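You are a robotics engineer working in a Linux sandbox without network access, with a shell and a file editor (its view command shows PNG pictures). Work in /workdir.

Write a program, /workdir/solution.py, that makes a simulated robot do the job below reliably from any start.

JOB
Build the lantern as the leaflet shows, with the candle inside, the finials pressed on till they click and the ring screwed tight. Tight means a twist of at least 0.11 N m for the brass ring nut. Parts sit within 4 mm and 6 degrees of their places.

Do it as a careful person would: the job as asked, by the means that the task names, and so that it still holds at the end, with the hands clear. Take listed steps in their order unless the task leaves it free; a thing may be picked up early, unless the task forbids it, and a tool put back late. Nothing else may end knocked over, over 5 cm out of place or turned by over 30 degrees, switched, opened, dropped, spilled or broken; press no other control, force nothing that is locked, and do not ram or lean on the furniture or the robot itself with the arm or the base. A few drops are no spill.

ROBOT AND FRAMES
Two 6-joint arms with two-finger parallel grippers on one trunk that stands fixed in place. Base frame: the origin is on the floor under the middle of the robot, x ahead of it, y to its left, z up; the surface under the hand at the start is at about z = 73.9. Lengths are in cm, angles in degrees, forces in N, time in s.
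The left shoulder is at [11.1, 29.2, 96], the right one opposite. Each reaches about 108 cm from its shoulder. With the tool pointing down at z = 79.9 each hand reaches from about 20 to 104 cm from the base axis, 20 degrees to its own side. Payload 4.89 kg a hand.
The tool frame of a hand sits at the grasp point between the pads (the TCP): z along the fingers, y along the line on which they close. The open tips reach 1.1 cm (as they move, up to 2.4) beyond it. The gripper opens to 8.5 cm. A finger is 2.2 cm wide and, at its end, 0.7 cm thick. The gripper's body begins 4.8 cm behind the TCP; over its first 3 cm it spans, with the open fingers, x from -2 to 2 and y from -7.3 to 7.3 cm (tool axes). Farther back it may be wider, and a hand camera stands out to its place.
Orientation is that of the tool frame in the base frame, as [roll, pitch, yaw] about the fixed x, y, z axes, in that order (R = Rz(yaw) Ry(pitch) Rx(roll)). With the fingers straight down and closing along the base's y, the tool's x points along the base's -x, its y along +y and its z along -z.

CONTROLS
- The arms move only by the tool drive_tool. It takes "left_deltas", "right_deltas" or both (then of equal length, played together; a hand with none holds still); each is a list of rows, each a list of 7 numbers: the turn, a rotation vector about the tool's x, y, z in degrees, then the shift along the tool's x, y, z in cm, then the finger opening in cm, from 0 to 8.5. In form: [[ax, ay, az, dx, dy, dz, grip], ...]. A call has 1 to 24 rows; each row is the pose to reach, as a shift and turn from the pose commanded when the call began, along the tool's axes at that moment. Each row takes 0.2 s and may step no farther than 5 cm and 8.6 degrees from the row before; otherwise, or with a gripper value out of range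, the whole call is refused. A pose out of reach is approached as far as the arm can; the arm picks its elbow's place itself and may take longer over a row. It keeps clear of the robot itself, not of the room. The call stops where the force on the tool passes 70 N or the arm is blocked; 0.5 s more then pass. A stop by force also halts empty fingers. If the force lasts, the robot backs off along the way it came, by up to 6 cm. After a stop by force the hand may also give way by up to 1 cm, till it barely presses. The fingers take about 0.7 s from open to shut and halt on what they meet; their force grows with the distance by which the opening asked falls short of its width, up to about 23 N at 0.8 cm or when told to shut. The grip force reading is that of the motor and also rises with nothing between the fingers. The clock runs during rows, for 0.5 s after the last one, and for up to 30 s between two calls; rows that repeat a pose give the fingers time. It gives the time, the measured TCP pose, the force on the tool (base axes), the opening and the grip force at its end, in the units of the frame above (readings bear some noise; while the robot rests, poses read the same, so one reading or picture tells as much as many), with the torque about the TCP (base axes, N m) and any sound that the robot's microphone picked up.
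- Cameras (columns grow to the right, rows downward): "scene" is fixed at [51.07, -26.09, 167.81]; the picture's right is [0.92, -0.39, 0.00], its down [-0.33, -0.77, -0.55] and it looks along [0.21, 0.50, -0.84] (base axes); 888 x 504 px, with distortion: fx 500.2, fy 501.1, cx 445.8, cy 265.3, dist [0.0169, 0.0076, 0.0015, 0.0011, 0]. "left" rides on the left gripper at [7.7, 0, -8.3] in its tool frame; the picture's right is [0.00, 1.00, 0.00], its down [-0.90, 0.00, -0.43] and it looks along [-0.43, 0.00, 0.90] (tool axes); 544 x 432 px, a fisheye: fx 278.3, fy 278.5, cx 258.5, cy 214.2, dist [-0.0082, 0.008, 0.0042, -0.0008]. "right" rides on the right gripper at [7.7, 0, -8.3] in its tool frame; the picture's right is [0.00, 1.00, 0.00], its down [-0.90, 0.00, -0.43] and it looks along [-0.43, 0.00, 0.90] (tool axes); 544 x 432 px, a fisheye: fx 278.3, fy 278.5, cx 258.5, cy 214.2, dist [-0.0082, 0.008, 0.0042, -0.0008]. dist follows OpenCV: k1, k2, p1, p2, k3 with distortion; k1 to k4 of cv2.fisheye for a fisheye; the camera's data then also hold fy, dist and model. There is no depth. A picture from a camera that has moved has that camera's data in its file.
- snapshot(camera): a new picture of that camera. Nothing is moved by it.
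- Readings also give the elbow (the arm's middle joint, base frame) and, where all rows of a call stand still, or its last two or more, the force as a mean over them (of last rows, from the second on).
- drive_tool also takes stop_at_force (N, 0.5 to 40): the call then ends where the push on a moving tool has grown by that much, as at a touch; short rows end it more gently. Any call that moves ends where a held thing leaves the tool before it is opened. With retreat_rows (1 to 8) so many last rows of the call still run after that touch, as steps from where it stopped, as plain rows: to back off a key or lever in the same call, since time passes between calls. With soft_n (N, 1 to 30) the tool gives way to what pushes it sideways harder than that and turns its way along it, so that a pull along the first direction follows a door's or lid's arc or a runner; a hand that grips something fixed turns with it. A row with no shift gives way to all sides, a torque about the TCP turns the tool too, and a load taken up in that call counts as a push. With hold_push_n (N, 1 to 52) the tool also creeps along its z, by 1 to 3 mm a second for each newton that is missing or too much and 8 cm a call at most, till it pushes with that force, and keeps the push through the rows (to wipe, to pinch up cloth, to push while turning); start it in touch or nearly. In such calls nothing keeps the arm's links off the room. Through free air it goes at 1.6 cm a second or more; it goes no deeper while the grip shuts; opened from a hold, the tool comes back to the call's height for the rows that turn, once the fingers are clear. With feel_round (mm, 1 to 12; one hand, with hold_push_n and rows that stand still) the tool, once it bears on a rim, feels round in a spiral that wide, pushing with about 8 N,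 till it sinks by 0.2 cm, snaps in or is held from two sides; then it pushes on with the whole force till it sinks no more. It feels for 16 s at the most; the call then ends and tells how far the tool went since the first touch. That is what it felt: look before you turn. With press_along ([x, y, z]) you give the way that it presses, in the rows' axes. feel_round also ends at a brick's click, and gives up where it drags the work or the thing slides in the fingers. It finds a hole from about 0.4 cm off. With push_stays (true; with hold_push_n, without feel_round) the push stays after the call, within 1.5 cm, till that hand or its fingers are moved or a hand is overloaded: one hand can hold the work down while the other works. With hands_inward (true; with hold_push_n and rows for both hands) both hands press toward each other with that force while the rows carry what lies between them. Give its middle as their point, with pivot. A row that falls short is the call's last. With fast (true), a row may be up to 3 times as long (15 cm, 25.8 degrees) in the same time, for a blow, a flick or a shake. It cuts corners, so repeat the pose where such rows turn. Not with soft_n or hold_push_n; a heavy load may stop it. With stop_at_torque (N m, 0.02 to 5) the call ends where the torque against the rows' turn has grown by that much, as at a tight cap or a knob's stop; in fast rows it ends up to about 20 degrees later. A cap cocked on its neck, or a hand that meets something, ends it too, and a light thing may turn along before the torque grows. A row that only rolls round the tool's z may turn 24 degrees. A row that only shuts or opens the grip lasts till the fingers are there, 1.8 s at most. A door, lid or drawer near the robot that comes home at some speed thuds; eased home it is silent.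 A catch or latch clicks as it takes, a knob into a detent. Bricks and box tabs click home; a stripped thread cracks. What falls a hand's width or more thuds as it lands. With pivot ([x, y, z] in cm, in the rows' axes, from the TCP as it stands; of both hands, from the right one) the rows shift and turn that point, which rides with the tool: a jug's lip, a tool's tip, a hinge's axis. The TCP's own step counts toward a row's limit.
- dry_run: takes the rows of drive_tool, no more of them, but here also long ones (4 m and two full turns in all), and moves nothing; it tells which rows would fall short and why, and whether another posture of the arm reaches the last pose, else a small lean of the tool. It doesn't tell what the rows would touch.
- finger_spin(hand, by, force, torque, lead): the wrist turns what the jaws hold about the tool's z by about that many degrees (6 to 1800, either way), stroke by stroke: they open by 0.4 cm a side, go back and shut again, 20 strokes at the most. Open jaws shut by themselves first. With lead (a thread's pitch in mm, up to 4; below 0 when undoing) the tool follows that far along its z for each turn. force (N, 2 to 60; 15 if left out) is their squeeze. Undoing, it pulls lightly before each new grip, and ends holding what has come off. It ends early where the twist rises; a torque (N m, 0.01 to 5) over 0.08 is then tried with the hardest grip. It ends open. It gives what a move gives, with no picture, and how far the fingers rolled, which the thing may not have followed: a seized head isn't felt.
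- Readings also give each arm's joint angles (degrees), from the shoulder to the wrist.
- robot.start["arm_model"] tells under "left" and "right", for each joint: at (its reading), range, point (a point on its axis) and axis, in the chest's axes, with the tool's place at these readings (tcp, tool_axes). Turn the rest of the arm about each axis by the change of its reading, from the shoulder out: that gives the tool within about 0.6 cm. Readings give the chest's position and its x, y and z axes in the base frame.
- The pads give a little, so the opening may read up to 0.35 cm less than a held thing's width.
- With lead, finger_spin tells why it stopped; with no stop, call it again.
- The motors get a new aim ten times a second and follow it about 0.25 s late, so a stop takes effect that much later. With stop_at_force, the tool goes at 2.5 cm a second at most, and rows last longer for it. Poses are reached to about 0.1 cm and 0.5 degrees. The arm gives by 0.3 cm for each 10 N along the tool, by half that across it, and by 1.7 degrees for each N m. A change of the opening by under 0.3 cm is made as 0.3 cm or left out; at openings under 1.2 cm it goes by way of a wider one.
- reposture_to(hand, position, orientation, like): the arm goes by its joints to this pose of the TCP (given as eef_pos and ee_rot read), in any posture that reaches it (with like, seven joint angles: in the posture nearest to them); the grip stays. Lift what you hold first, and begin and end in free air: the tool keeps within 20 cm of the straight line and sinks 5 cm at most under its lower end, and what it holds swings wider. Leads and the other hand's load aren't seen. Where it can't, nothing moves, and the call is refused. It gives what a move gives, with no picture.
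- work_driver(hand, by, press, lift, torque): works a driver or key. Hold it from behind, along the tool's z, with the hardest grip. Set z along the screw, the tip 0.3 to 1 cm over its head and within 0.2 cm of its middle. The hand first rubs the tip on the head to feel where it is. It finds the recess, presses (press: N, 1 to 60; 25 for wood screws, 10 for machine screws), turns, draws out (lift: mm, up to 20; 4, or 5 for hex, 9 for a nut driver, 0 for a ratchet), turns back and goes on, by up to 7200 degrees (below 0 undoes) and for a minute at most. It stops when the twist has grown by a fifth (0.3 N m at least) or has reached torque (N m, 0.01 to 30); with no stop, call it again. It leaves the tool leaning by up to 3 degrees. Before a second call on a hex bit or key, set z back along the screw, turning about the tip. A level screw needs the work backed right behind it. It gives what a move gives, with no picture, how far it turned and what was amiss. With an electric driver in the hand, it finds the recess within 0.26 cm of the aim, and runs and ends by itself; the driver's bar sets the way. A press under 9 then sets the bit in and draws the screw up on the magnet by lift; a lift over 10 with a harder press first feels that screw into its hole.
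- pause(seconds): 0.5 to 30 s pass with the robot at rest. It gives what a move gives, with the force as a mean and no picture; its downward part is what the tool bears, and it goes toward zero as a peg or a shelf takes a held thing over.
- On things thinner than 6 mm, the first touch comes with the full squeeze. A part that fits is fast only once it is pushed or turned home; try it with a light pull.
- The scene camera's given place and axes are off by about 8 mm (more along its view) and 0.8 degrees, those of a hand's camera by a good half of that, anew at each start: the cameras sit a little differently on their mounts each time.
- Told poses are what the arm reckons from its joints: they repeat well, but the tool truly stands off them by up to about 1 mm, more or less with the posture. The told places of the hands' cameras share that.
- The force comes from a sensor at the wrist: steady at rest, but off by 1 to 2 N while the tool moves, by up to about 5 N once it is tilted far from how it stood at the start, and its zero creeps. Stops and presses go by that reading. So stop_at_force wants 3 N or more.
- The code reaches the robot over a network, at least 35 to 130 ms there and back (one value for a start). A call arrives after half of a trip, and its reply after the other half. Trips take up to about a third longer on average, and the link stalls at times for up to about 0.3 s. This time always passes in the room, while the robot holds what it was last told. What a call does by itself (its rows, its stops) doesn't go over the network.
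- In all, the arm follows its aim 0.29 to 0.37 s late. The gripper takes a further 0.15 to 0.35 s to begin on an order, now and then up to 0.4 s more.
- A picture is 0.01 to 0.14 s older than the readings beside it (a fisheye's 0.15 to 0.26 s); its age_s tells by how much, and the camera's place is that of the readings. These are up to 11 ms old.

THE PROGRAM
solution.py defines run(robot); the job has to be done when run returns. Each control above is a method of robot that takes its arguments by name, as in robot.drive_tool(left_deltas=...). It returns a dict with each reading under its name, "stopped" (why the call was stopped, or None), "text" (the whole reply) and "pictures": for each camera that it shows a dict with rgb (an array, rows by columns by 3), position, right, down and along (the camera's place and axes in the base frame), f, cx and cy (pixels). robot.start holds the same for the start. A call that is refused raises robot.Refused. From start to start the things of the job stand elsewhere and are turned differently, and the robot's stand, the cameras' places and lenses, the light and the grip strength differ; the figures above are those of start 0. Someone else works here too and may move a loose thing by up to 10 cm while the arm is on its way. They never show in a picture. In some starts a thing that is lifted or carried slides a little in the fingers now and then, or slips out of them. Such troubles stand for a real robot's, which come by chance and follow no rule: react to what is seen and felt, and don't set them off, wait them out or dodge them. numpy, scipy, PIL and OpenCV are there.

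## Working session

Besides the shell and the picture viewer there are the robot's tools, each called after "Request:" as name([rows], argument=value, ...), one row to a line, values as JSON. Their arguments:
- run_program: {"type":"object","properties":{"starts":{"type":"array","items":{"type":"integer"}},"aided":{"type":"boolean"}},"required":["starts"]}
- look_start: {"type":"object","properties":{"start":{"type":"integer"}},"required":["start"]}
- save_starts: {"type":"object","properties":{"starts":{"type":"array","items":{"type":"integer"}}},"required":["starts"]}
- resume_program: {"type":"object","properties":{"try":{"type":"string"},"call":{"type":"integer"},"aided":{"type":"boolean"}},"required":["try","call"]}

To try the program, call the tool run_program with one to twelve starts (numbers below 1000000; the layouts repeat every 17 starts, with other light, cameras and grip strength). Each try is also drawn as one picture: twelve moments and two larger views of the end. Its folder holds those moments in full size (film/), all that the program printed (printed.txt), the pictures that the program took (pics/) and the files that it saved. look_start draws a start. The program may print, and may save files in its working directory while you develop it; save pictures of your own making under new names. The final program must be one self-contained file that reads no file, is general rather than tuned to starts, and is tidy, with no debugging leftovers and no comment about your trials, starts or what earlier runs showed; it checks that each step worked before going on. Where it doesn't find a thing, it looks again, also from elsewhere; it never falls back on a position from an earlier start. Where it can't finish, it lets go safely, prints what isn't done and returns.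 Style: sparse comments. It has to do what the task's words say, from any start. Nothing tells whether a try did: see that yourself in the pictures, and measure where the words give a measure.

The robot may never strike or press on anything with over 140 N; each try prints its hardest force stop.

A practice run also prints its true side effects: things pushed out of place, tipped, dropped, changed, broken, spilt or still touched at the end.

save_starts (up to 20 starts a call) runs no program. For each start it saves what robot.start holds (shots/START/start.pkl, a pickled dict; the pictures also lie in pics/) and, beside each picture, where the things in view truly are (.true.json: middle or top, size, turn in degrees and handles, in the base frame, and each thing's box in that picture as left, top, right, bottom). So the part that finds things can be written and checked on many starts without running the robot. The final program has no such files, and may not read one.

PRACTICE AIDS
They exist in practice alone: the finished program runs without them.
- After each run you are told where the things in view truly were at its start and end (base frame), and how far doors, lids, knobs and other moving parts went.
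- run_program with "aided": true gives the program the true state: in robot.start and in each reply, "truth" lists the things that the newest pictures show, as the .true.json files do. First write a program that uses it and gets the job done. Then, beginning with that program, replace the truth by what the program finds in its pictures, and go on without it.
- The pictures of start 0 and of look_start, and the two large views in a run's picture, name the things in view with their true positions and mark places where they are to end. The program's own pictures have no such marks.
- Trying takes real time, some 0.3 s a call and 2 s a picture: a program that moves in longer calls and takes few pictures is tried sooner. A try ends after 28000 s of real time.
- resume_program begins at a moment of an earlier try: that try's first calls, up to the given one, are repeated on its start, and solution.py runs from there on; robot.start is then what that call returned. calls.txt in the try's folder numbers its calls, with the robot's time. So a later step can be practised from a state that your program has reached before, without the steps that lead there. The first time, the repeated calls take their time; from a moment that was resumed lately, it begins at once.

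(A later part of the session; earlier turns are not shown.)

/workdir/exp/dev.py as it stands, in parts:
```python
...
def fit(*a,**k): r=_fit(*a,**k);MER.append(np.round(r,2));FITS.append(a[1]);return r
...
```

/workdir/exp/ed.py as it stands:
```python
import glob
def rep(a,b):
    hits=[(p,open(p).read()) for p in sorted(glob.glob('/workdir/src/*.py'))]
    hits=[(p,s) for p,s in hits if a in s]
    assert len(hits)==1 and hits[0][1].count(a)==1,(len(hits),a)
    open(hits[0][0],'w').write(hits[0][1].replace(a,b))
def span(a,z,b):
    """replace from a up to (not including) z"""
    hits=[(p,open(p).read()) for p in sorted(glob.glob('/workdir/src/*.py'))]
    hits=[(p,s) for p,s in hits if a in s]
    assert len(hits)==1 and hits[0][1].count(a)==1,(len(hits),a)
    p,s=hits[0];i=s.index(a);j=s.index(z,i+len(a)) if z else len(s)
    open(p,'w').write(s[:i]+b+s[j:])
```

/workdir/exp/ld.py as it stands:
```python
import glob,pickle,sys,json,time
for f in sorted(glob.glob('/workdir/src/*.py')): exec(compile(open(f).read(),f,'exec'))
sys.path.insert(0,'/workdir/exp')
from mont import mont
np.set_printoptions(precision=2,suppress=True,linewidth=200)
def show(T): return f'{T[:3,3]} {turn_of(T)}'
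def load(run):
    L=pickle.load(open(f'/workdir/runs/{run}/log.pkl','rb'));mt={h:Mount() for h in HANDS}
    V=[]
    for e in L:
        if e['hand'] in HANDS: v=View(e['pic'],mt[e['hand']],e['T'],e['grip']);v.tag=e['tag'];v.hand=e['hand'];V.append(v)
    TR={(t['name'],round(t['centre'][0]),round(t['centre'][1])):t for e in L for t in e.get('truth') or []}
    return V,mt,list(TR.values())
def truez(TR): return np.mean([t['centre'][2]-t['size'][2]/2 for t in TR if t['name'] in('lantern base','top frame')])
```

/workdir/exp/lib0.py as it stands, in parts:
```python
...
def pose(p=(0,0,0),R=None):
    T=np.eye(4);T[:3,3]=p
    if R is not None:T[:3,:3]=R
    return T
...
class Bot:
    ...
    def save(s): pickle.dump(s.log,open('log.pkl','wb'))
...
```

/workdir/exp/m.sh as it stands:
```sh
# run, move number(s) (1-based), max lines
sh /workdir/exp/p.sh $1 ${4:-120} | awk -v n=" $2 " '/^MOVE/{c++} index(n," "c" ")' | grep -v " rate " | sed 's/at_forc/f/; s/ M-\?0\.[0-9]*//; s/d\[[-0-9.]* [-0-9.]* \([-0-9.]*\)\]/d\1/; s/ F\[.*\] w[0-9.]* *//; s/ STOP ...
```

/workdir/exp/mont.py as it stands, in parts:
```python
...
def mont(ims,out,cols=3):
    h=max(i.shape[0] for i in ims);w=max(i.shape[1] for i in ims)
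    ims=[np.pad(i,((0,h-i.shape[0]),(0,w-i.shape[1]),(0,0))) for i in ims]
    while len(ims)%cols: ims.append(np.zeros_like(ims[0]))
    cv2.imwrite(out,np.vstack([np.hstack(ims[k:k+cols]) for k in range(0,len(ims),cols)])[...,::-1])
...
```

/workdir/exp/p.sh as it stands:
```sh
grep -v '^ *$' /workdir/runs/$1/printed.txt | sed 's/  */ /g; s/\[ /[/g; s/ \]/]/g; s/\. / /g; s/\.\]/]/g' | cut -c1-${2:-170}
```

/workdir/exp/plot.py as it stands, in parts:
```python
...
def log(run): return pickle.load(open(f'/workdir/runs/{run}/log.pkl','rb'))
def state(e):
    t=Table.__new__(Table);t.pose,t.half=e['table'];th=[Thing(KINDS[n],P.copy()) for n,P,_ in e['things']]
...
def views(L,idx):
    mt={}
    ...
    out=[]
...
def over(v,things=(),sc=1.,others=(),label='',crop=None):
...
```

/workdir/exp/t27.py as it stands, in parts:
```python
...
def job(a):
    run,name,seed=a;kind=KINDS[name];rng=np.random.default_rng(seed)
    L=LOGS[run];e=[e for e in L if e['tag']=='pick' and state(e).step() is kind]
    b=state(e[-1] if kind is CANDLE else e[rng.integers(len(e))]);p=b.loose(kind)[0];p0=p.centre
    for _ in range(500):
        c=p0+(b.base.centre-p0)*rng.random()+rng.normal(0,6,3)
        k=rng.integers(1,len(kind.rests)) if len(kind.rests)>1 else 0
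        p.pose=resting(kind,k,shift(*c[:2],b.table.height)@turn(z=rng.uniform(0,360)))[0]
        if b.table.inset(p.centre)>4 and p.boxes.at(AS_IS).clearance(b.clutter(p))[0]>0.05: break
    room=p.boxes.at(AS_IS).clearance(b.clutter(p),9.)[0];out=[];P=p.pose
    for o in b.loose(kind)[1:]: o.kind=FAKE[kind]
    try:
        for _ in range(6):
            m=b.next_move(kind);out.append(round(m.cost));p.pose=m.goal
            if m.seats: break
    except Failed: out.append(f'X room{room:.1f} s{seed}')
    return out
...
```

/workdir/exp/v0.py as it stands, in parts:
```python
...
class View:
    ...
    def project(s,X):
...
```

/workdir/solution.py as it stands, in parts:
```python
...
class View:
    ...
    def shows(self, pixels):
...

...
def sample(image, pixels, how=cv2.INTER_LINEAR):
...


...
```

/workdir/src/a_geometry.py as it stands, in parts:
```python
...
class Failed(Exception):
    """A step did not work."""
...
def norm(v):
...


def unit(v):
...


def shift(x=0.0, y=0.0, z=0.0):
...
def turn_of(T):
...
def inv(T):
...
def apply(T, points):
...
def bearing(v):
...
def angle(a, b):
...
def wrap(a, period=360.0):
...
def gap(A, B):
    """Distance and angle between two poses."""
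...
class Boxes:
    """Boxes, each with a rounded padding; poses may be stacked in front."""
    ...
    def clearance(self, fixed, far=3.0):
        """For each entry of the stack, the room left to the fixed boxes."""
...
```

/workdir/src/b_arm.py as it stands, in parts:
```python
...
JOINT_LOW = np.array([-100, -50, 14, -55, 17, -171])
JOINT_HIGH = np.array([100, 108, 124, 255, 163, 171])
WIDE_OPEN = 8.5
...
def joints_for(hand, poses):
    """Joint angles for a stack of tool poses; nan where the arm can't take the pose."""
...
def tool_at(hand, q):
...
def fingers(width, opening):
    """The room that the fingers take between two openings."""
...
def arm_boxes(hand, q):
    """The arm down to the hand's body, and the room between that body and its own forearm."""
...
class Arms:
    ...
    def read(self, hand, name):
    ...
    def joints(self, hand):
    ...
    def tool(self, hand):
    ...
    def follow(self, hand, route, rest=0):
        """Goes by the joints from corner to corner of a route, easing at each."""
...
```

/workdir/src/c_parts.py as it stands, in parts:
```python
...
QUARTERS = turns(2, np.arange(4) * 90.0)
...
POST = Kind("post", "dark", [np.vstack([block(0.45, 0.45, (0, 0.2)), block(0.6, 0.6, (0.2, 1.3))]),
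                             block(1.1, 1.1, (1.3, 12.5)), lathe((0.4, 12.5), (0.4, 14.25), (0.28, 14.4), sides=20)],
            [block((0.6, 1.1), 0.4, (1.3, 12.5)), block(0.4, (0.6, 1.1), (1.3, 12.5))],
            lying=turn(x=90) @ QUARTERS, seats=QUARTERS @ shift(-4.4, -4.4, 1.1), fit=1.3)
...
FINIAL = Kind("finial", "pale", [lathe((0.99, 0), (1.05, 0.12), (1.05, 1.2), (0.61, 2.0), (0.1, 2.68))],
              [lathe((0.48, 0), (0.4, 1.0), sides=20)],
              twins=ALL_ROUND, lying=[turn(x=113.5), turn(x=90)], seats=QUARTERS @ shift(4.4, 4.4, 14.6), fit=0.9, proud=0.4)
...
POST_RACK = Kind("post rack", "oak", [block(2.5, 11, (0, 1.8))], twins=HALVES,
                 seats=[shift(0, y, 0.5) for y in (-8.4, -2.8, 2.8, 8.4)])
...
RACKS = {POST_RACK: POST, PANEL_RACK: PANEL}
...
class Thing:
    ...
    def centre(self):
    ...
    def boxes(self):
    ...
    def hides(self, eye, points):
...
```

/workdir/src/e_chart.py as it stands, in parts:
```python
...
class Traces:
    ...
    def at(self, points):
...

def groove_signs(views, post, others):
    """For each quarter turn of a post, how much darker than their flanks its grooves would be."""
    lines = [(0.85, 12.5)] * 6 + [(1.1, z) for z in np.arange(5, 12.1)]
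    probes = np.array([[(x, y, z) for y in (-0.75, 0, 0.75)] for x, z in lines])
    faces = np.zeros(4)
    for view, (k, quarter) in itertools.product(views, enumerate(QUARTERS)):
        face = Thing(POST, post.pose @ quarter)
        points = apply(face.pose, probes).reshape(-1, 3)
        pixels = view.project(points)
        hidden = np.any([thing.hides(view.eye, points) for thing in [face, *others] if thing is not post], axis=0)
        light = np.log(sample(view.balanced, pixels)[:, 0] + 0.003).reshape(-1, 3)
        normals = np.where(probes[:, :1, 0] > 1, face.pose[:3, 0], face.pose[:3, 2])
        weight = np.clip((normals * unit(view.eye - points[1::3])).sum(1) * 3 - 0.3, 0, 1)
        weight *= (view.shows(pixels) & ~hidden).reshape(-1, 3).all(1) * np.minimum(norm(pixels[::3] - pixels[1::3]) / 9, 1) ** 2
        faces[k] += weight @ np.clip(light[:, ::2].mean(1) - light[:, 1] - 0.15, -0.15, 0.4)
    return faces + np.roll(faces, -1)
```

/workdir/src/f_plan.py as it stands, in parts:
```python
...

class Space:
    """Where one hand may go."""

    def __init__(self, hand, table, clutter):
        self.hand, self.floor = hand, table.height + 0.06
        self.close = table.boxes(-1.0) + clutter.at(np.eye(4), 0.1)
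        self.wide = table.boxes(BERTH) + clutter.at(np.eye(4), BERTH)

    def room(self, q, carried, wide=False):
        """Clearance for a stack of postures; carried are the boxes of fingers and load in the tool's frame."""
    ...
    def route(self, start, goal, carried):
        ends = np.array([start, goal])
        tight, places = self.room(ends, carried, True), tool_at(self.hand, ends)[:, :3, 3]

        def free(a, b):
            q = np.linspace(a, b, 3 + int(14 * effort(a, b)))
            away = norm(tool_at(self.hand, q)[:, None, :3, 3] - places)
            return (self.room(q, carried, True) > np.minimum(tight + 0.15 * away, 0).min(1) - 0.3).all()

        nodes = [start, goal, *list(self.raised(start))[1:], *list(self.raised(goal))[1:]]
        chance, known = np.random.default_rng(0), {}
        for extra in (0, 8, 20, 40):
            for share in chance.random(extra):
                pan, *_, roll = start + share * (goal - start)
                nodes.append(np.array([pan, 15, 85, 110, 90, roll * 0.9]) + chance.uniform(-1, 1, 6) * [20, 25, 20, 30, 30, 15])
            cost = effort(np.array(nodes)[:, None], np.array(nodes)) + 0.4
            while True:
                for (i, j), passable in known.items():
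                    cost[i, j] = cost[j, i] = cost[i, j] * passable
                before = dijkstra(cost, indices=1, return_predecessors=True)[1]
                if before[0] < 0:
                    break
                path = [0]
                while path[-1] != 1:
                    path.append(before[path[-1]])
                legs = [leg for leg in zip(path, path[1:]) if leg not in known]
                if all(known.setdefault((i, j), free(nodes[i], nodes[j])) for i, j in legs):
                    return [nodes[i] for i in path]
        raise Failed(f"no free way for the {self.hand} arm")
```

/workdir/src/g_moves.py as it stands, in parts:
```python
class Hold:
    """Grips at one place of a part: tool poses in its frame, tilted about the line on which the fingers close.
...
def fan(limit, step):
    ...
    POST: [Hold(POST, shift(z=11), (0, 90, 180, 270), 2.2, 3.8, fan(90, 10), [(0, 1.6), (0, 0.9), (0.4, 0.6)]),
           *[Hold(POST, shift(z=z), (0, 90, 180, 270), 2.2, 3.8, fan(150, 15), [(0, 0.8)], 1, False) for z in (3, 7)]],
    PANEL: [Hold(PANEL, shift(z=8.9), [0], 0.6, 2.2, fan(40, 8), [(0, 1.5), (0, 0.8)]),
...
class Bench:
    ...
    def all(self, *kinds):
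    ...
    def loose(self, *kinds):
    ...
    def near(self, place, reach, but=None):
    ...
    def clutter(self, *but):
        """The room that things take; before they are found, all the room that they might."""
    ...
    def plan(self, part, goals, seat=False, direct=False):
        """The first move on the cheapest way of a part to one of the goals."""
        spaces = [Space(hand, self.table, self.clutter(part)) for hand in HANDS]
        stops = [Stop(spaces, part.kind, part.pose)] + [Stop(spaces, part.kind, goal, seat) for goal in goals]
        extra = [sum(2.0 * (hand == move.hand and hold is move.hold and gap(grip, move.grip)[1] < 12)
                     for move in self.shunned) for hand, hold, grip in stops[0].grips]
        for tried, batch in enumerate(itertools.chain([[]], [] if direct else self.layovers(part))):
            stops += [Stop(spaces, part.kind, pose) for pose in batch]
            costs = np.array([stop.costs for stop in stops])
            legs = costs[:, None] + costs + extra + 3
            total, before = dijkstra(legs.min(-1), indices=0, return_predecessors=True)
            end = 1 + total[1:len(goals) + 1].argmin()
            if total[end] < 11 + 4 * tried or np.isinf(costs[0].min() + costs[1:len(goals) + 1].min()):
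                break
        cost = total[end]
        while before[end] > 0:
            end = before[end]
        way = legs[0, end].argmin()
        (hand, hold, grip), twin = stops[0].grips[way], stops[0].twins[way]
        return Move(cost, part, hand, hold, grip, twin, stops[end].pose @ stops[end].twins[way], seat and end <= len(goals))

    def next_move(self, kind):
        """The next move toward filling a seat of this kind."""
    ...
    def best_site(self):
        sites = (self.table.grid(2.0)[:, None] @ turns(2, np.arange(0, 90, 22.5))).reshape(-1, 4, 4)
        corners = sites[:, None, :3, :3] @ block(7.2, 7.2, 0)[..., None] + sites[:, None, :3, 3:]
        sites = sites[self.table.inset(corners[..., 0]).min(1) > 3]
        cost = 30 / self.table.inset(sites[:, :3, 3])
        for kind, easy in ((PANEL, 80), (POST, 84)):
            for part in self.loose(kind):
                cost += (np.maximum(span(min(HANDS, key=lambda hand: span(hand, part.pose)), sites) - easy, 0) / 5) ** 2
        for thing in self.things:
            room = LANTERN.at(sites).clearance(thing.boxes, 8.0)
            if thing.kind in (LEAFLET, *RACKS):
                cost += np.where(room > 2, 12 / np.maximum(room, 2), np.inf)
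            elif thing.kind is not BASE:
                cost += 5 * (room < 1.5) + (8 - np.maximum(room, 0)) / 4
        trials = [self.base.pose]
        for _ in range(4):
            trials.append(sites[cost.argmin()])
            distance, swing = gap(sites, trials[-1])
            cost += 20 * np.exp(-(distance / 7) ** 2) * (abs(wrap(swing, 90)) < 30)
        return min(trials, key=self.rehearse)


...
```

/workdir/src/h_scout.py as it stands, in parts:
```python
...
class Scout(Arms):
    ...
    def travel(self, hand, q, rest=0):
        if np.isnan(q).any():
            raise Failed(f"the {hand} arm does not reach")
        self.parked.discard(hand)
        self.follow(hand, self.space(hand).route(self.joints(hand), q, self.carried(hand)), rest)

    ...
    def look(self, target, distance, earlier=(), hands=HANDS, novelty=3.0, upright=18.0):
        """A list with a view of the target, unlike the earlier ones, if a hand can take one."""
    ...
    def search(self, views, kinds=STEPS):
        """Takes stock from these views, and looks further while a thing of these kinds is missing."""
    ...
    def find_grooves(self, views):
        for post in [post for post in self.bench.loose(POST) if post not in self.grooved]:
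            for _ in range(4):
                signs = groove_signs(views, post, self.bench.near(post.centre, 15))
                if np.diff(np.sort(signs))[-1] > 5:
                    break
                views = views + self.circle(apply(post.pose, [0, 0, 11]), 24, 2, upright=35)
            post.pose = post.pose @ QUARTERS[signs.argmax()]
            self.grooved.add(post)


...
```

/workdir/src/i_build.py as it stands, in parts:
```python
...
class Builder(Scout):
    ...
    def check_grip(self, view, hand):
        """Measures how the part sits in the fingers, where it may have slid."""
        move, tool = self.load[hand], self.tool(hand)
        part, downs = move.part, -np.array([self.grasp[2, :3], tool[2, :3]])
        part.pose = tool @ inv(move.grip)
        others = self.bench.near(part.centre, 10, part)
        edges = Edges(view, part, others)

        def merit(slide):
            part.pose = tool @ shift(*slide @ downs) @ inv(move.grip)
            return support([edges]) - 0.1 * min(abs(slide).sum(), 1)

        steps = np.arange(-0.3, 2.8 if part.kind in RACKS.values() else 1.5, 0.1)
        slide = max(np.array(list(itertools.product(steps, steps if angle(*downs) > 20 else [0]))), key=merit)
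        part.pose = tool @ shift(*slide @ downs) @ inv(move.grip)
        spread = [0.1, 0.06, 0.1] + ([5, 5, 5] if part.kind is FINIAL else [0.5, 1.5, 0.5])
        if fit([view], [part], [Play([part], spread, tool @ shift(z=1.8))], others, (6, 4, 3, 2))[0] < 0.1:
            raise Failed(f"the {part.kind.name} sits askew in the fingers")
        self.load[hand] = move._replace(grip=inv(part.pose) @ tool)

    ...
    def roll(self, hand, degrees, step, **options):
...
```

```bash
cd /workdir && cat > exp/t28.py <<'E'
exec(open('/workdir/exp/plot.py').read())
for d in sorted(glob.glob('/workdir/runs/'+sys.argv[1])):
    run=d.split('/')[-1];L=log(run);n=[i for i,e in enumerate(L) if e['tag']=='pick'][0];b=state(L[n]);V=views(L,range(n));o=[]
    rack,=b.all(POST_RACK);y=wrap(bearing(rack.pose[:3,0])-bearing(b.table.pose[:3,0]),180)+bearing(b.table.pose[:3,0])
    for p,want in zip(sorted(b.all(POST),key=lambda p:-p.centre[1]),(-90,90,0,180)):
        k=round(wrap(y+want-bearing(p.pose[:3,0]))/90)%4;p.pose=p.pose@QUARTERS[k]
        s=groove_signs(V,p,b.near(p.centre,15));o.append(f"{'BAD' if k else ''}{s.round().astype(int)}")
    print(run,n,*o)
E
python exp/t28.py "03[01]*"
```

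```text
030_start1 29 [34 12  3 24] [ 49  26 -10  14] [28 22 -2  4] [33 11  1 24]
030_start2 16 [28  7  1 22] [28 12 -6 10] [29 16 -5  8] [21  4 -5 12]
030_start3 22 [58 15  9 51] [ 49  22 -13  14] [37 25 -8  4] [30  5 -5 19]
030_start4 20 [25 14  1 12] [26 12 -3 12] [23 15 -4  3] [29 14 -7  8]
030_start5 22 [31 10  4 25] [33 20 -5  9] [28 21  0  7] [16  3 -5  8]
030_start7 18 [17  8  2 11] [20 10 -5  5] [16  8 -5  3] [16  4 -3  9]
031_start10 16 [32 10  1 23] [32 16 -6  9] [22 11 -4  6] [17  3 -5  8]
031_start11 18 [22  7  0 15] [19 13 -4  2] [12  3 -7  2] [19  4 -5 11]
031_start12 20 [25  6  1 20] [22 12 -7  3] [18 11 -2  5] [26  9 -2 15]
031_start13 20 [27  6 -2 20] [18 11 -7 -1] [18 10 -3  5] [22  8  4 18]
031_start14 24 [40  6 -2 33] [ 46  23 -10  13] [21 17 -5 -1] [46 14 -8 25]
031_start15 24 [47 12  5 40] [ 61  35 -14  13] [35 26 -7  2] [33  5 -5 23]
031_start16 23 [21  4 -2 15] [26 14 -7  5] [15  6 -9  0] [34  9 -4 20]
031_start17 21 [30  6 -1 23] [28 15 -4 10] [24 13 -4  7] [38  5 -6 27]
031_start8 32 BAD[67 11  7 63] [ 85  44 -17  24] BAD[43 41  4  6] [ 74  18 -10  46]
031_start9 29 [37 10  3 29] [68 38 -5 26] [42 34  0  7] [27  6 -6 16]
```

```bash
cd /workdir && cat > exp/t29.py <<'E'
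exec(open('/workdir/exp/plot.py').read())
L=log('031_start8');b=state(L[32]);p=sorted(b.all(POST),key=lambda p:-p.centre[1]);ims=[]
idx=[16,17,18,19,24,25,26,27]
for i,v in zip(idx,views(L,idx)):
    v.picture['rgb']=np.clip(v.picture['rgb']*1.6,0,255).astype(np.uint8)
    ims.append(over(v,[],2.4,b.things,i,(apply(p[0 if i<24 else 2].pose,[0,0,10.5]),100)))
mont(ims,'v/a.png',4)
E
python exp/t29.py
```

```text
(no output)
```

View /workdir/v/a.png

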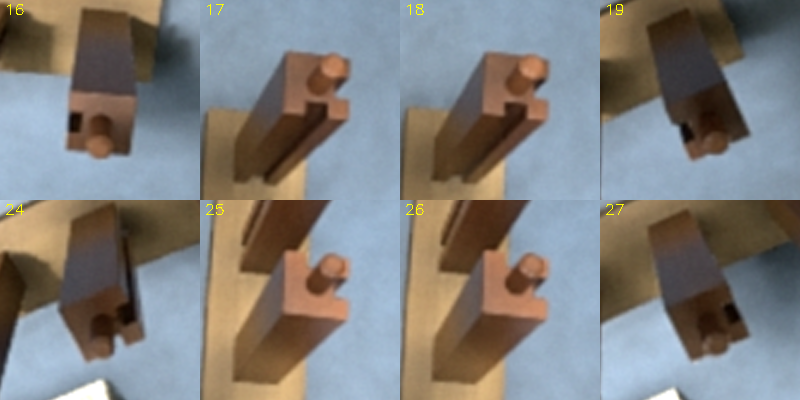

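```bash
cd /workdir && cat > exp/t30.py <<'E'
exec(open('/workdir/exp/plot.py').read())
R=[]
for d in sorted(glob.glob('/workdir/runs/03[01]*')):
    run=d.split('/')[-1];L=log(run);n=[i for i,e in enumerate(L) if e['tag']=='pick'][0];b=state(L[n]);V=views(L,range(n))
    rack,=b.all(POST_RACK);y=wrap(bearing(rack.pose[:3,0])-bearing(b.table.pose[:3,0]),180)+bearing(b.table.pose[:3,0])
    for ip,(post,want) in enumerate(zip(sorted(b.all(POST),key=lambda p:-p.centre[1]),(-90,90,0,180))):
        k=round(wrap(y+want-bearing(post.pose[:3,0]))/90)%4;post.pose=post.pose@QUARTERS[k];others=b.near(post.centre,15,post)
        probes=np.array([(1.1,y,z) for z in np.arange(3,11.6,.5) for y in (-.72,-.2,.2,.72)])
        for (iv,view),(k,q) in itertools.product(enumerate(V),enumerate(QUARTERS)):
            face=post.pose@q;pts=apply(face,probes);px=view.project(pts);facing=unit(view.eye-post.centre)@face[:3,0]
            if facing<.05: continue
            ok=np.all([view.shows(px)]+[~o.hides(view.eye,pts) for o in others],axis=0).reshape(-1,4).all(1)
            if ok.sum()<3: continue
            l=np.log(sample(view.balanced,px)[:,0]+.003).reshape(-1,4)[ok]
            c=abs(np.median(l[:,1:3]-l[:,::3].mean(1)[:,None],axis=0)).max()
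            R.append((int(run.split('start')[1]),ip,iv,k,facing,norm(px[-1]-px[-4]),ok.sum(),c))
R=np.array(R);np.save('exp/groove.npy',R)
for f0,f1 in((.05,.12),(.12,.2),(.2,.35),(.35,1)):
  for w0,w1 in((0,7),(7,10),(10,15),(15,99)):
    m=(R[:,4]>f0)&(R[:,4]<f1)&(R[:,5]>w0)&(R[:,5]<w1)
    if m.sum()>8: print(f0,w0,m.sum(),'groove',np.percentile(R[m&(R[:,3]<2),7],(2,10,50)),'plain',np.percentile(R[m&(R[:,3]>1),7],(50,90,98)))
E
python exp/t30.py
```

```text
0.05 0 15 groove [0.01 0.01 0.03] plain [0.04 0.1  0.14]
0.05 7 10 groove [0.04 0.05 0.07] plain [0.06 0.08 0.09]
0.05 10 49 groove [0.05 0.07 0.15] plain [0.09 0.23 0.32]
0.05 15 111 groove [0.06 0.14 0.68] plain [0.1  0.26 0.4 ]
0.12 0 14 groove [0.04 0.04 0.06] plain [0.08 0.14 0.15]
0.12 7 13 groove [0.03 0.1  0.3 ] plain [0.11 0.27 0.36]
0.12 10 81 groove [0.18 0.38 0.91] plain [0.09 0.2  0.22]
0.12 15 174 groove [0.43 0.6  1.12] plain [0.07 0.15 0.2 ]
0.2 0 49 groove [0.02 0.03 0.16] plain [0.11 0.2  0.22]
0.2 7 25 groove [0.38 0.46 0.72] plain [0.12 0.26 0.4 ]
0.2 10 114 groove [0.76 0.83 1.29] plain [0.07 0.17 0.23]
0.2 15 250 groove [0.37 0.69 1.07] plain [0.07 0.17 0.23]
0.35 0 79 groove [0.18 0.36 0.68] plain [0.11 0.28 0.4 ]
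0.35 7 125 groove [0.34 0.64 0.9 ] plain [0.09 0.22 0.23]
0.35 10 180 groove [0.57 0.78 1.14] plain [0.08 0.18 0.3 ]
0.35 15 129 groove [0.77 0.97 1.34] plain [0.06 0.16 0.25]
```

```bash
cd /workdir && python - <<'E'
exec(open('/workdir/exp/ed.py').read())
span('def groove_signs(views, post, others):','','''def groove_votes(views, post, others):
    """For each quarter turn of a post, how many views show its faces grooved or plain as they would be."""
    probes = np.array([(1.1, y, z) for z in np.arange(3, 11.6, 0.5) for y in (-0.72, -0.2, 0.2, 0.72)])
    faces = np.zeros(4)
    for view, (k, face) in itertools.product(views, enumerate(post.pose @ QUARTERS)):
        points = apply(face, probes)
        pixels = view.project(points)
        seen = np.all([view.shows(pixels)] + [~thing.hides(view.eye, points) for thing in others], axis=0)
        light = np.log(sample(view.balanced, pixels)[:, 0] + 0.003).reshape(-1, 4)[seen.reshape(-1, 4).all(1)]
        if len(light) > 2 and angle(view.eye - post.centre, face[:3, 0]) < 82 and norm(pixels[-1] - pixels[-4]) > 8:
            contrast = abs(np.median(light[:, 1:3] - light[:, ::3].mean(1)[:, None], axis=0)).max()
            faces[k] += np.clip((contrast - 0.38) / 0.2, -1, 1)
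    return faces + np.roll(faces, -1)
''')
span('''            for _ in range(4):
                signs =''','''            self.grooved.add''','''            close = []
            for _ in range(8):
                votes = groove_votes(views + close, post, self.bench.near(post.centre, 15, post))
                if np.diff(np.sort(votes))[-1] > 1.9:
                    break
                close += self.look(apply(post.pose, [0, 0, 9]), 27, close, novelty=8, upright=45)
            post.pose, views = post.pose @ QUARTERS[votes.argmax()], views + close
''')
E
sed -i 's/groove_signs(V,p,b.near(p.centre,15))/groove_votes(V[:16],p,b.near(p.centre,15,p));s=s[:1]-s[1:].max()/' exp/t28.py; python exp/t28.py "03[01]*" | cut -c5- | paste - -
```

```text
start1 29 [1] [1] [2] [3]	start2 16 [5] [5] [3] [3]
start3 22 [6] [5] [4] [6]	start4 20 [2] [2] [3] [3]
start5 22 [1] [3] [3] [2]	start7 18 [1] [1] [1] [1]
start10 16 [4] [2] [3] [3]	start11 18 [2] [3] [4] [5]
start12 20 [2] [2] [2] [4]	start13 20 [1] [1] [2] [4]
start14 24 [2] [3] [4] [4]	start15 24 [5] [5] [7] [6]
start16 23 [1] [2] [3] [3]	start17 21 [7] [4] [4] [6]
start8 32 BAD[2] [2] BAD[3] [3]	start9 29 [2] [1] [1] [1]
```

```bash
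cd /workdir && sh exp/m.sh 031_start16 "3" 12 | cut -c1-200; grep -n -i -E "reach|blocked|limit" runs/031_start15/calls.txt runs/031_start16/calls.txt | cut -c1-330 | head; tail -3 runs/031_start15/calls.txt | cut -c1-300; sh exp/m.sh 031_start15 "6" 12
```

```text
MOVE t178.2 c75 post left cost 4.2 lean 10/10 [93 37 82]->[80 -13 76] 
 #27 place [-0.01 -0 -0.01] 0.4 [0.57]
 #28 grip [0.08 0.03 -0.06][-0.5 1.1 0] [0.63] L [-0.01 0.01 -0.01] 0.1 0.95 0.66 f4! d1.7 z88.98
 #29 grip [0.03 0.04 0.02][-0.3 1.1 0] [0.55] L [-0.06 -0.02 -0.01] 0.1 0.94 0.67 f4! d1.69 z88.98
 #30 grip [0.11 0.04 0.07][-0.2 2 0] [0.49] L [-0.01 -0 -0.01] 0.1 0.95 0.68 f4! d1.65 z89.00
 #31 grip [0.1 0.01 0.05][-0.2 1.9 0] [0.46] L [0 0.02 -0] 0.1 0.95 0.65 f4! d1.57 z88.97
 #32 grip [0.05 0.02 0.01][-0 0.3 0] [0.45] L [0.01 -0.02 -0.01] 0.0 0.95 0.65
Setback: the left arm did not get there: out of reach.
 #33 grip [-0.08 -0.08 -0][0.2 -1.7 -0.1] [0.42] L [-0.02 -0 -0.01] 0.2 0.98 0.0 f4! d1.54 z88.38
 #34 grip [-0.11 -0.01 -0.22][0.5 -3.9 0] [0.49] L [0.01 0.01 0.03] 0.0 0.9 0.0 f4! d1.73 z88.38
 #35 grip [-0 0 -0.01][0.1 -0.8 0] [0.32] L [-0 -0 0] 0.0 0.85 0.0 f4! d1.75 z88.38
 #36 grip [-0.03 -0.01 -0.02][0.1 -0.8 0] [0.48] L [0.02 0.03 0.01] 0.1 0.97 0.0 f4! d0.46 z87.08
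277 579.9 s drive_tool
278 579.9 s snapshot
279 585.0 s drive_tool
MOVE t271.6 c118 post left cost 4.2 lean 10/10 [90 29 82]->[72 -21 75] 
 #35 place [-0.03 -0.04 0.01] 0.3 [0.8]
Setback: a part slipped out of the fingers.
 ident post [83.1 -12.9 75.1] 0.0 0.81
 ident post [83.1 -13.1 75.1] -0.0 0.85
SEARCHED 352.7 53 missing []
```

View /workdir/runs/031_start15/film.png

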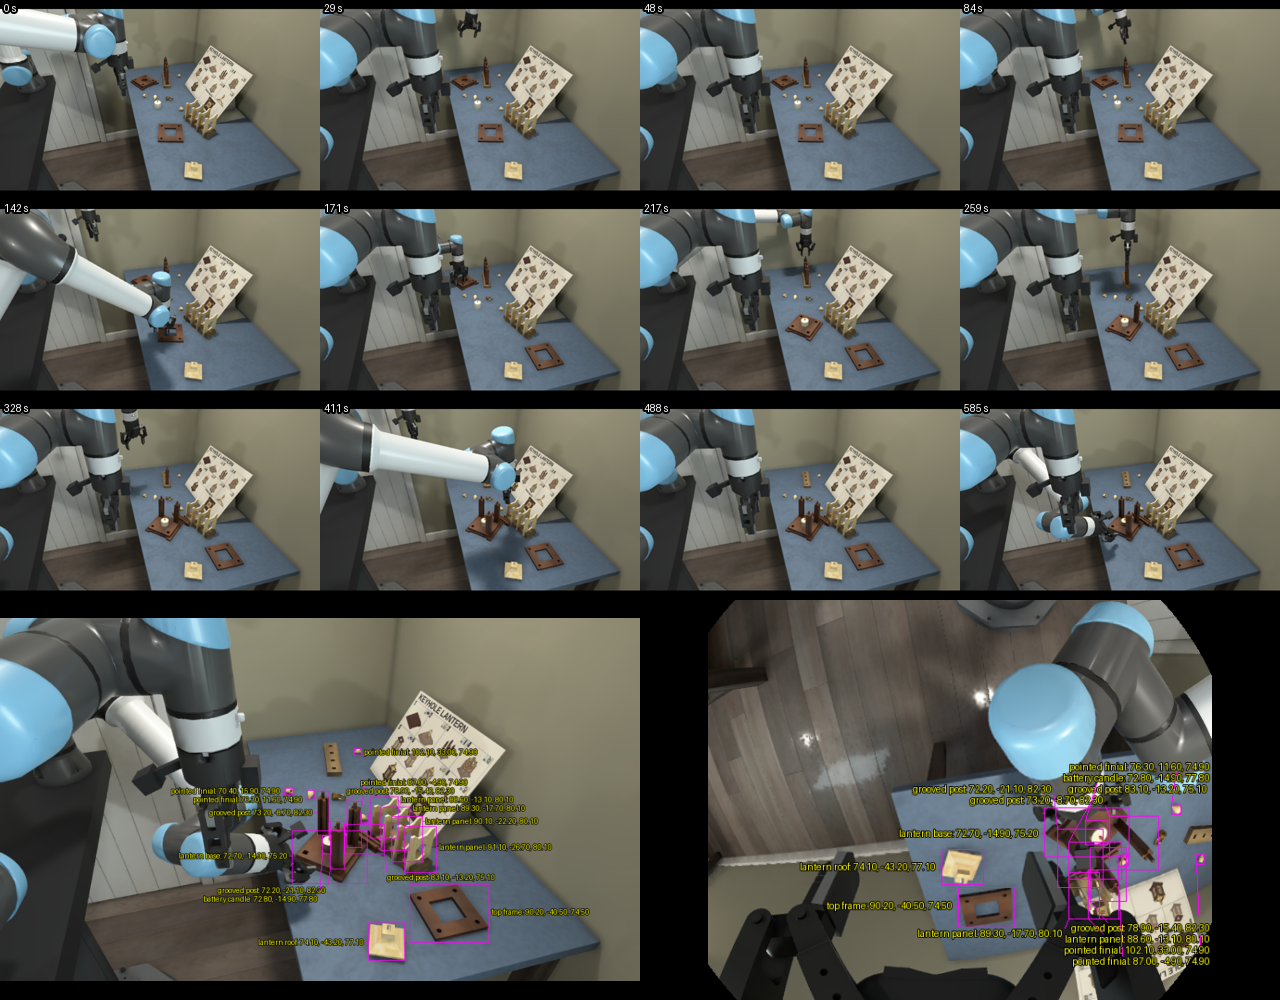

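```bash
cd /workdir && cat > exp/t31.py <<'E'
exec(open('/workdir/exp/plot.py').read())
L=log('031_start16');ims=[]
for k,v in zip((28,30,32),views(L,(28,30,32))):
    b=state(L[k]);h=L[k]['hand'];i,g=L[28]['load'][h];p=b.things[i];p.pose=v.tool@inv(g)
    v.picture['rgb']=np.clip(v.picture['rgb']*2.,0,255).astype(np.uint8)
    ims.append(over(v,[p],2,b.things,k,(apply(p.pose,[0,0,8.5]),150))[:,50:-50])
ims.append(over(v,[],2,b.things,k,(apply(p.pose,[0,0,8.5]),150))[:,50:-50])
mont(ims,'v/a.png',4)
L=log('031_start15')
for i in list(range(74,86))+[len(L)-2,len(L)-1]: print(i,L[i]['call'],L[i]['hand'],L[i]['T'][:3,3].round(),joints_for(L[i]['hand'],L[i]['T']).round())
E
python exp/t31.py
```

```text
74 220 left [ 52.  31. 102.] [  3.   3. 104.  99. 102. -85.]
75 222 left [ 53.  26. 100.] [  13.   15.   94.   88.  111. -133.]
76 224 left [49. 19. 94.] [ 30.  21. 100.  95. 128. -21.]
77 227 right [ 72. -37. 105.] [-8. 23. 76. 98. 90. -7.]
78 229 right [ 88. -48. 104.] [-18.  45.  45.  92.  75.  72.]
79 231 right [ 89. -21. 104.] [  2.  48.  41.  97.  77. 153.]
80 233 right [ 78. -16. 104.] [  7.  48.  34.  70.  81. 156.]
81 236 left [ 72.  24. 104.] [ -1.  21.  83. 111.  77.  60.]
82 238 left [ 89.  18. 104.] [  5.  45.  47. 106.  84. 156.]
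83 240 left [ 91.  37. 104.] [ -4.  45.  47. 105.  96. 146.]
84 242 left [ 82.  36. 105.] [ -2.  44.  42.  79. 103.  89.]
85 244 left [82. -3. 93.] [ 18.  57.  38. 100.  76. 109.]
99 276 left [ 74. -15.  93.] [ 36.  50.  59. 135. 107. -28.]
100 278 left [ 67. -13.  87.] [  41.   49.   83.  169.  118. -119.]
```

View /workdir/v/a.png

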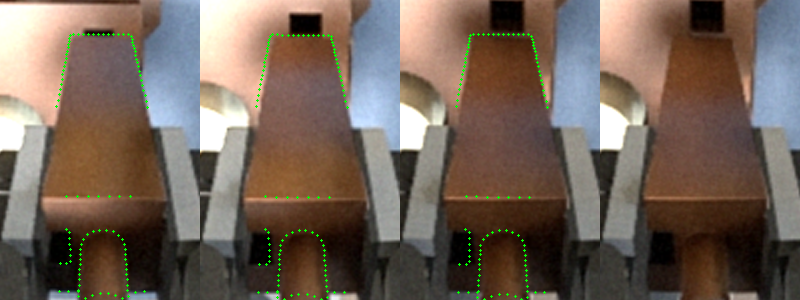

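```bash
cd /workdir && cat > solution.py <<'E'
def run(robot):
    print([l[:420] for l in robot.start['text'].split('\n') if 'reach' in l or 'joint' in l or 'eef_pos' in l or 'stop' in l])
E
```

```text
(no output)
```

Request:
resume_program(try="031_start15", call=225)

```text
start 15: the program ran to its end; ended at 472 s after 0 calls; force stops 0; side effects: none; picture: runs/032_start15/film.png
truly, at the start (base frame, cm): lantern base middle [75.5, 32.8, 75.2], turned -70.0 degrees; grooved post middle [93.7, 39.2, 81.7], turned -107.0 degrees; lantern panel middle [88.2, -13.2, 80.1], turned 12.0 degrees; grooved post middle [92.1, 33.8, 81.7], turned 73.0 degrees; lantern panel middle [89.2, -17.7, 80.1], turned 12.0 degrees; grooved post middle [90.4, 28.5, 81.7], turned -17.0 degrees; lantern panel middle [90.1, -22.2, 80.1], turned 12.0 degrees; grooved post middle [88.8, 23.1, 81.7], turned 163.0 degrees; lantern panel middle [91.0, -26.7, 80.1], turned 12.0 degrees; battery candle middle [74.9, 2.4, 76.8], turned 134.0 degrees; top frame middle [73.9, -19.9, 74.5], turned 159.0 degrees; lantern roof middle [74.1, -43.2, 77.1], turned -119.0 degrees; pointed finial middle [70.4, 15.9, 74.9], turned 114.0 degrees; pointed finial middle [76.3, 11.6, 74.9], turned -142.0 degrees; pointed finial middle [102.1, 33.0, 74.9], turned 124.0 degrees; pointed finial middle [87.0, -4.9, 74.9], turned -46.0 degrees
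truly, at the end (base frame, cm): lantern base middle [72.7, -14.9, 75.2], turned -140.0 degrees; grooved post middle [78.9, -15.4, 82.3], turned 131.0 degrees; lantern panel middle [88.6, -13.1, 80.1], turned 12.0 degrees; grooved post middle [73.2, -8.7, 82.3], turned -139.0 degrees; lantern panel middle [89.3, -17.7, 80.1], turned 12.0 degrees; grooved post middle [83.1, -13.2, 75.1], turned 16.0 degrees; lantern panel middle [90.1, -22.2, 80.1], turned 12.0 degrees; grooved post middle [72.2, -21.1, 82.3], turned 40.0 degrees; lantern panel middle [91.1, -26.7, 80.1], turned 12.0 degrees; battery candle middle [72.8, -14.9, 77.8], turned -165.0 degrees; top frame middle [90.2, -40.5, 74.5], turned 85.0 degrees; lantern roof middle [74.1, -43.2, 77.1], turned -119.0 degrees; pointed finial middle [70.4, 15.9, 74.9], turned 114.0 degrees; pointed finial middle [76.3, 11.6, 74.9], turned -142.0 degrees; pointed finial middle [102.1, 33.0, 74.9], turned 124.0 degrees; pointed finial middle [87.0, -4.9, 74.9], turned -46.0 degrees
['left_eef_pos: [47.97, 39.39, 106.54]', 'left_joint angles: [-15.0, -11.9, 0.0, 112.0, 100.1, 90.1, -0.2]', 'right_eef_pos: [47.81, -39.18, 106.62]', 'right_joint angles: [-14.7, -12.0, 0.0, 111.9, 99.8, 90.2, 0.5]', "left joints allow a turn about the tool's z of: [170.0, -170.0]"]
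```

Request:
resume_program(try="031_start15", call=279)

```text
start 15: the program ran to its end; ended at 585 s after 0 calls; force stops 0; side effects: none; picture: runs/033_start15/film.png
truly, at the start (base frame, cm): lantern base middle [75.5, 32.8, 75.2], turned -70.0 degrees; grooved post middle [93.7, 39.2, 81.7], turned -107.0 degrees; lantern panel middle [88.2, -13.2, 80.1], turned 12.0 degrees; grooved post middle [92.1, 33.8, 81.7], turned 73.0 degrees; lantern panel middle [89.2, -17.7, 80.1], turned 12.0 degrees; grooved post middle [90.4, 28.5, 81.7], turned -17.0 degrees; lantern panel middle [90.1, -22.2, 80.1], turned 12.0 degrees; grooved post middle [88.8, 23.1, 81.7], turned 163.0 degrees; lantern panel middle [91.0, -26.7, 80.1], turned 12.0 degrees; battery candle middle [74.9, 2.4, 76.8], turned 134.0 degrees; top frame middle [73.9, -19.9, 74.5], turned 159.0 degrees; lantern roof middle [74.1, -43.2, 77.1], turned -119.0 degrees; pointed finial middle [70.4, 15.9, 74.9], turned 114.0 degrees; pointed finial middle [76.3, 11.6, 74.9], turned -142.0 degrees; pointed finial middle [102.1, 33.0, 74.9], turned 124.0 degrees; pointed finial middle [87.0, -4.9, 74.9], turned -46.0 degrees
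truly, at the end (base frame, cm): lantern base middle [72.7, -14.9, 75.2], turned -140.0 degrees; grooved post middle [78.9, -15.4, 82.3], turned 131.0 degrees; lantern panel middle [88.6, -13.1, 80.1], turned 12.0 degrees; grooved post middle [73.2, -8.7, 82.3], turned -139.0 degrees; lantern panel middle [89.3, -17.7, 80.1], turned 12.0 degrees; grooved post middle [83.1, -13.2, 75.1], turned 16.0 degrees; lantern panel middle [90.1, -22.2, 80.1], turned 12.0 degrees; grooved post middle [72.2, -21.1, 82.3], turned 40.0 degrees; lantern panel middle [91.1, -26.7, 80.1], turned 12.0 degrees; battery candle middle [72.8, -14.9, 77.8], turned -165.0 degrees; top frame middle [90.2, -40.5, 74.5], turned 85.0 degrees; lantern roof middle [74.1, -43.2, 77.1], turned -119.0 degrees; pointed finial middle [70.4, 15.9, 74.9], turned 114.0 degrees; pointed finial middle [76.3, 11.6, 74.9], turned -142.0 degrees; pointed finial middle [102.1, 33.0, 74.9], turned 124.0 degrees; pointed finial middle [87.0, -4.9, 74.9], turned -46.0 degrees
['left_eef_pos: [63.9, -19.76, 81.96]', 'left_joint angles: [51.2, 64.6, 0.0, 58.2, 137.0, 145.1, -137.1]', "left hand out of reach, approached as far as the arm can: row 21 (row 21: the arm would meet the robot's body; short by 1.5 cm and 3.0 degrees)", 'right_eef_pos: [47.94, -39.42, 106.61]', 'right_joint angles: [-15.1, -11.9, 0.0, 111.9, 100.0, 90.0, -0.1]', "left joints allow a turn about the tool's z of: [30.0, -310.0]"]
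```

```bash
cd /workdir && cat > exp/t32.py <<'E'
exec(open('/workdir/exp/plot.py').read())
L=log('031_start15');b=state(L[56]);p,=b.loose(POST)
m=b.next_move(POST);print(m.cost,m.hand,m.hold.width,show(m.grip))
G=p.pose@m.twin@m.grip;sp=Space(m.hand,b.table,b.clutter())
q=joints_for(m.hand,np.array([shift(z=z)@G for z in (0,2.5,5,7,9,12,14,17,20,27)]));print(q[2].round())
print(Space(m.hand,b.table,b.clutter(p)).room(q,m.hold.boxes))
for w in (3.8,8.5): print(w,sp.room(q,fingers(w,3.8).boxes,True))
E
python exp/t32.py
cat > exp/x3.py <<'E'
def run(robot):
    import re
    a=Arms(robot);a.follow('right',[a.joints('right'),np.array([-15,-12,112,100,90,0.])]);a.follow('left',[a.joints('left'),np.array([0,0,100,100,90,0.])])
    for far in (0,1):
      o=[]
      for rest in ([-10,110,100,90],[20,100,120,90],[50,40,90,90],[65,58,137,145],[50,83,169,118],[30,110,200,90],[50,90,220,90]):
        T=tool_at('left',np.array([[p,*rest,0] for p in range(10,85,4)],float));h=a.tool('left')
        r=robot.dry_run(left_deltas=[[*turn_of(X).tolist(),*X[:3,3].tolist(),8.5] for X in inv(h)@T])
        x=re.search(r"row (\d+): the arm would meet",r['text']);o.append(6+4*int(x[1]) if x else None)
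      print(far,o)
      a.follow('right',[a.joints('right'),np.array([-55,-12,112,100,90,0.])])
E
(cat src/*.py exp/x3.py) > solution.py
```

```text
19.53767376684337 left 2.2 [1.6 0.  3. ] [ -0. -90.  -0.]
[ 26.  75.  16.  91.  90. 136.]
[-0.32  0.39  0.39 -9.   -9.   -9.   -9.   -9.   -9.   -9.  ]
3.8 [-1.82 -1.11 -1.11 -9.   -9.   -9.   -9.   -9.   -9.   -9.  ]
8.5 [-2.93 -1.26 -1.26 -9.   -9.   -9.   -9.   -9.   -9.   -9.  ]
```

Request:
run_program(starts=[15], aided=true)

```text
start 15: the program ran to its end; ended at 8 s after 18 calls; force stops 0; side effects: none; picture: runs/034_start15/film.png
truly, at the start (base frame, cm): lantern base middle [75.5, 32.8, 75.2], turned -70.0 degrees; grooved post middle [93.7, 39.2, 81.7], turned -107.0 degrees; lantern panel middle [88.2, -13.2, 80.1], turned 12.0 degrees; grooved post middle [92.1, 33.8, 81.7], turned 73.0 degrees; lantern panel middle [89.2, -17.7, 80.1], turned 12.0 degrees; grooved post middle [90.4, 28.5, 81.7], turned -17.0 degrees; lantern panel middle [90.1, -22.2, 80.1], turned 12.0 degrees; grooved post middle [88.8, 23.1, 81.7], turned 163.0 degrees; lantern panel middle [91.0, -26.7, 80.1], turned 12.0 degrees; battery candle middle [74.9, 2.4, 76.8], turned 134.0 degrees; top frame middle [73.9, -19.9, 74.5], turned 159.0 degrees; lantern roof middle [74.1, -43.2, 77.1], turned -119.0 degrees; pointed finial middle [70.4, 15.9, 74.9], turned 114.0 degrees; pointed finial middle [76.3, 11.6, 74.9], turned -142.0 degrees; pointed finial middle [102.1, 33.0, 74.9], turned 124.0 degrees; pointed finial middle [87.0, -4.9, 74.9], turned -46.0 degrees
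truly, at the end (base frame, cm): lantern base middle [75.5, 32.8, 75.2], turned -70.0 degrees; grooved post middle [93.7, 39.2, 81.7], turned -107.0 degrees; lantern panel middle [88.2, -13.2, 80.1], turned 12.0 degrees; grooved post middle [92.1, 33.8, 81.7], turned 73.0 degrees; lantern panel middle [89.2, -17.7, 80.1], turned 12.0 degrees; grooved post middle [90.4, 28.5, 81.7], turned -17.0 degrees; lantern panel middle [90.1, -22.2, 80.1], turned 12.0 degrees; grooved post middle [88.8, 23.1, 81.7], turned 163.0 degrees; lantern panel middle [91.0, -26.7, 80.1], turned 12.0 degrees; battery candle middle [74.9, 2.4, 76.8], turned 134.0 degrees; top frame middle [73.9, -19.9, 74.5], turned 159.0 degrees; lantern roof middle [74.1, -43.2, 77.1], turned -119.0 degrees; pointed finial middle [70.4, 15.9, 74.9], turned 114.0 degrees; pointed finial middle [76.3, 11.6, 74.9], turned -142.0 degrees; pointed finial middle [102.1, 33.0, 74.9], turned 124.0 degrees; pointed finial middle [87.0, -4.9, 74.9], turned -46.0 degrees
0 [82, 66, 54, 70, 70, 66, 70]
1 [82, None, 66, 66, 62, 62, 62]
```

```bash
cd /workdir && python - <<'E'
exec(open('/workdir/exp/ed.py').read())
rep("JOINT_HIGH = np.array([100,","JOINT_HIGH = np.array([54,")
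rep('''class Space:
''','''class Blocked(Failed):
    """The arm has no way to a pose."""


class Space:
''')
rep('raise Failed(f"no free way','raise Blocked(f"no free way')
rep('raise Failed(f"the {hand} arm does not reach")','raise Blocked(f"the {hand} arm does not reach")')
span('''        part.pose = tool @ inv(move.grip)
        others = self.bench.near(part.centre, 10, part)''','''            raise Failed(f"the {part.kind.name} sits askew''','''        as_taken, long = inv(self.grasp) @ self.origin, part.kind in RACKS.values()
        part.pose = tool @ as_taken
        others = self.bench.near(part.centre, 10, part)
        edges = Edges(view, part, others)

        def merit(slide):
            part.pose = tool @ shift(*slide @ downs) @ as_taken
            return support([edges]) - 0.1 * min(abs(slide).sum(), 1)

        steps = np.arange(-0.5, 2.8 if long else 1.5, 0.1)
        merit(max(np.array(list(itertools.product(steps, steps if angle(*downs) > 20 else [0]))), key=merit))
        play = Play([part], [0.1, 0.06, 0.1] + ([5, 5, 5] if part.kind is FINIAL else [0.5, 1.0, 0.5]), tool @ shift(z=1.8))
        if fit([view], [part], [play], others, (3, 2, 2) if part.kind is POST else (6, 4, 3, 2))[0] < 0.1:
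''')
rep("for z in (3, 7)]],","""for z in (2.4, 5.3, 8.2)],
           Hold(POST, shift(z=13.7), (0, 90, 180, 270), 0.8, 1.8, fan(105, 15), [(0, 0.7)], 2, False),
           Hold(POST, shift(z=0.1), (0, 90, 180, 270), 1.2, 2.2, fan(180, 15), [(0, 0.7)], 2, False)],""")
rep("sum(2.0 * (hand == move.hand and hold is move.hold and gap(grip, move.grip)[1] < 12)","sum(3.0 * (hand == move.hand and hold is move.hold and gap(grip, move.grip)[1] < 16)")
E
cat > exp/t32.py <<'E'
exec(open('/workdir/exp/plot.py').read())
def body(h,q):
    q=np.array([q],float);b=arm_boxes(h,q)[0]+fingers(8.5,8.5).boxes.at(tool_at(h,q));return b
r=body('right',[-15,-12,112,100,90,0]);r=Boxes(r.poses[0],r.halves,r.pads)
for q in ([51.2, 64.6, 58.2, 137.0, 145.1, -137.1],[52,50,40,90,90,0],[64,20,100,120,90,0]): print(body('left',q).clearance(r,30.))
L=log('031_start15');b=state(L[56]);p,=b.loose(POST)
for _ in range(3):
    m=b.next_move(POST);print(m.cost,m.hand,m.hold.width,show(m.grip),joints_for(m.hand,p.pose@m.twin@m.grip));b.shunned.append(m)
E
python exp/t32.py; sed -i "s/out.append(f'X room{room:.1f} s{seed}')/out.append(f'X room{room:.1f} s{seed} {p.centre[:2].round()}')/; s/Pool(8)/Pool(2)/" exp/t27.py; python exp/t27.py "candle,post,panel" 6
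```

```text
[4.7]
[-3.01]
[2.62]
26.156692924019005 left 2.2 [1.6 0.  2.4] [ -0. -90.  -0.] [ 25.36  75.21  23.5   98.71  90.   136.  ]
29.156692924019005 left 2.2 [1.6 0.  2.4] [ -0. -90.  -0.] [ 25.36  75.21  23.5   98.71  90.   136.  ]
32.156692924019005 left 2.2 [1.6 0.  2.4] [ -0. -90.  -0.] [ 25.36  75.21  23.5   98.71  90.   136.  ]
candle 3 8/1 13/1 7/1 7/1 14/2 7/1 X room4.7 s6 [100.  39.] 7/1 7/1 7/1 28/2 X room5.0 s11 [93.  5.] 7/1 10/1 X room0.4 s14 [81. 23.] 7/1 19/2 7/1 38/2 X room4.1 s19 [87. -4.] 14/2 7/1 8/1 7/1
post 12 16/3 13/1 17/2 10/2 X room0.3 s4 [94.  8.] 27/2 7/1 11/2 X room5.1 s8 [101.  24.] 10/2 X room0.6 s10 [83. 18.] 6/1 10/2 12/2 10/2 10/2 X room0.9 s16 [94.  5.] 6/1 20/2 10/2 10/2 10/2 21/3 X room0.2 s23 [99.  1.]
panel 12 22/3 15/2 31/3 25/3 15/2 16/2 15/2 X room1.3 s7 [102.  -9.] 21/3 15/2 21/3 X room4.5 s11 [106. -24.] 14/2 31/4 15/2 23/3 15/2 24/3 24/3 23/3 16/2 15/2 15/2 39/4
```

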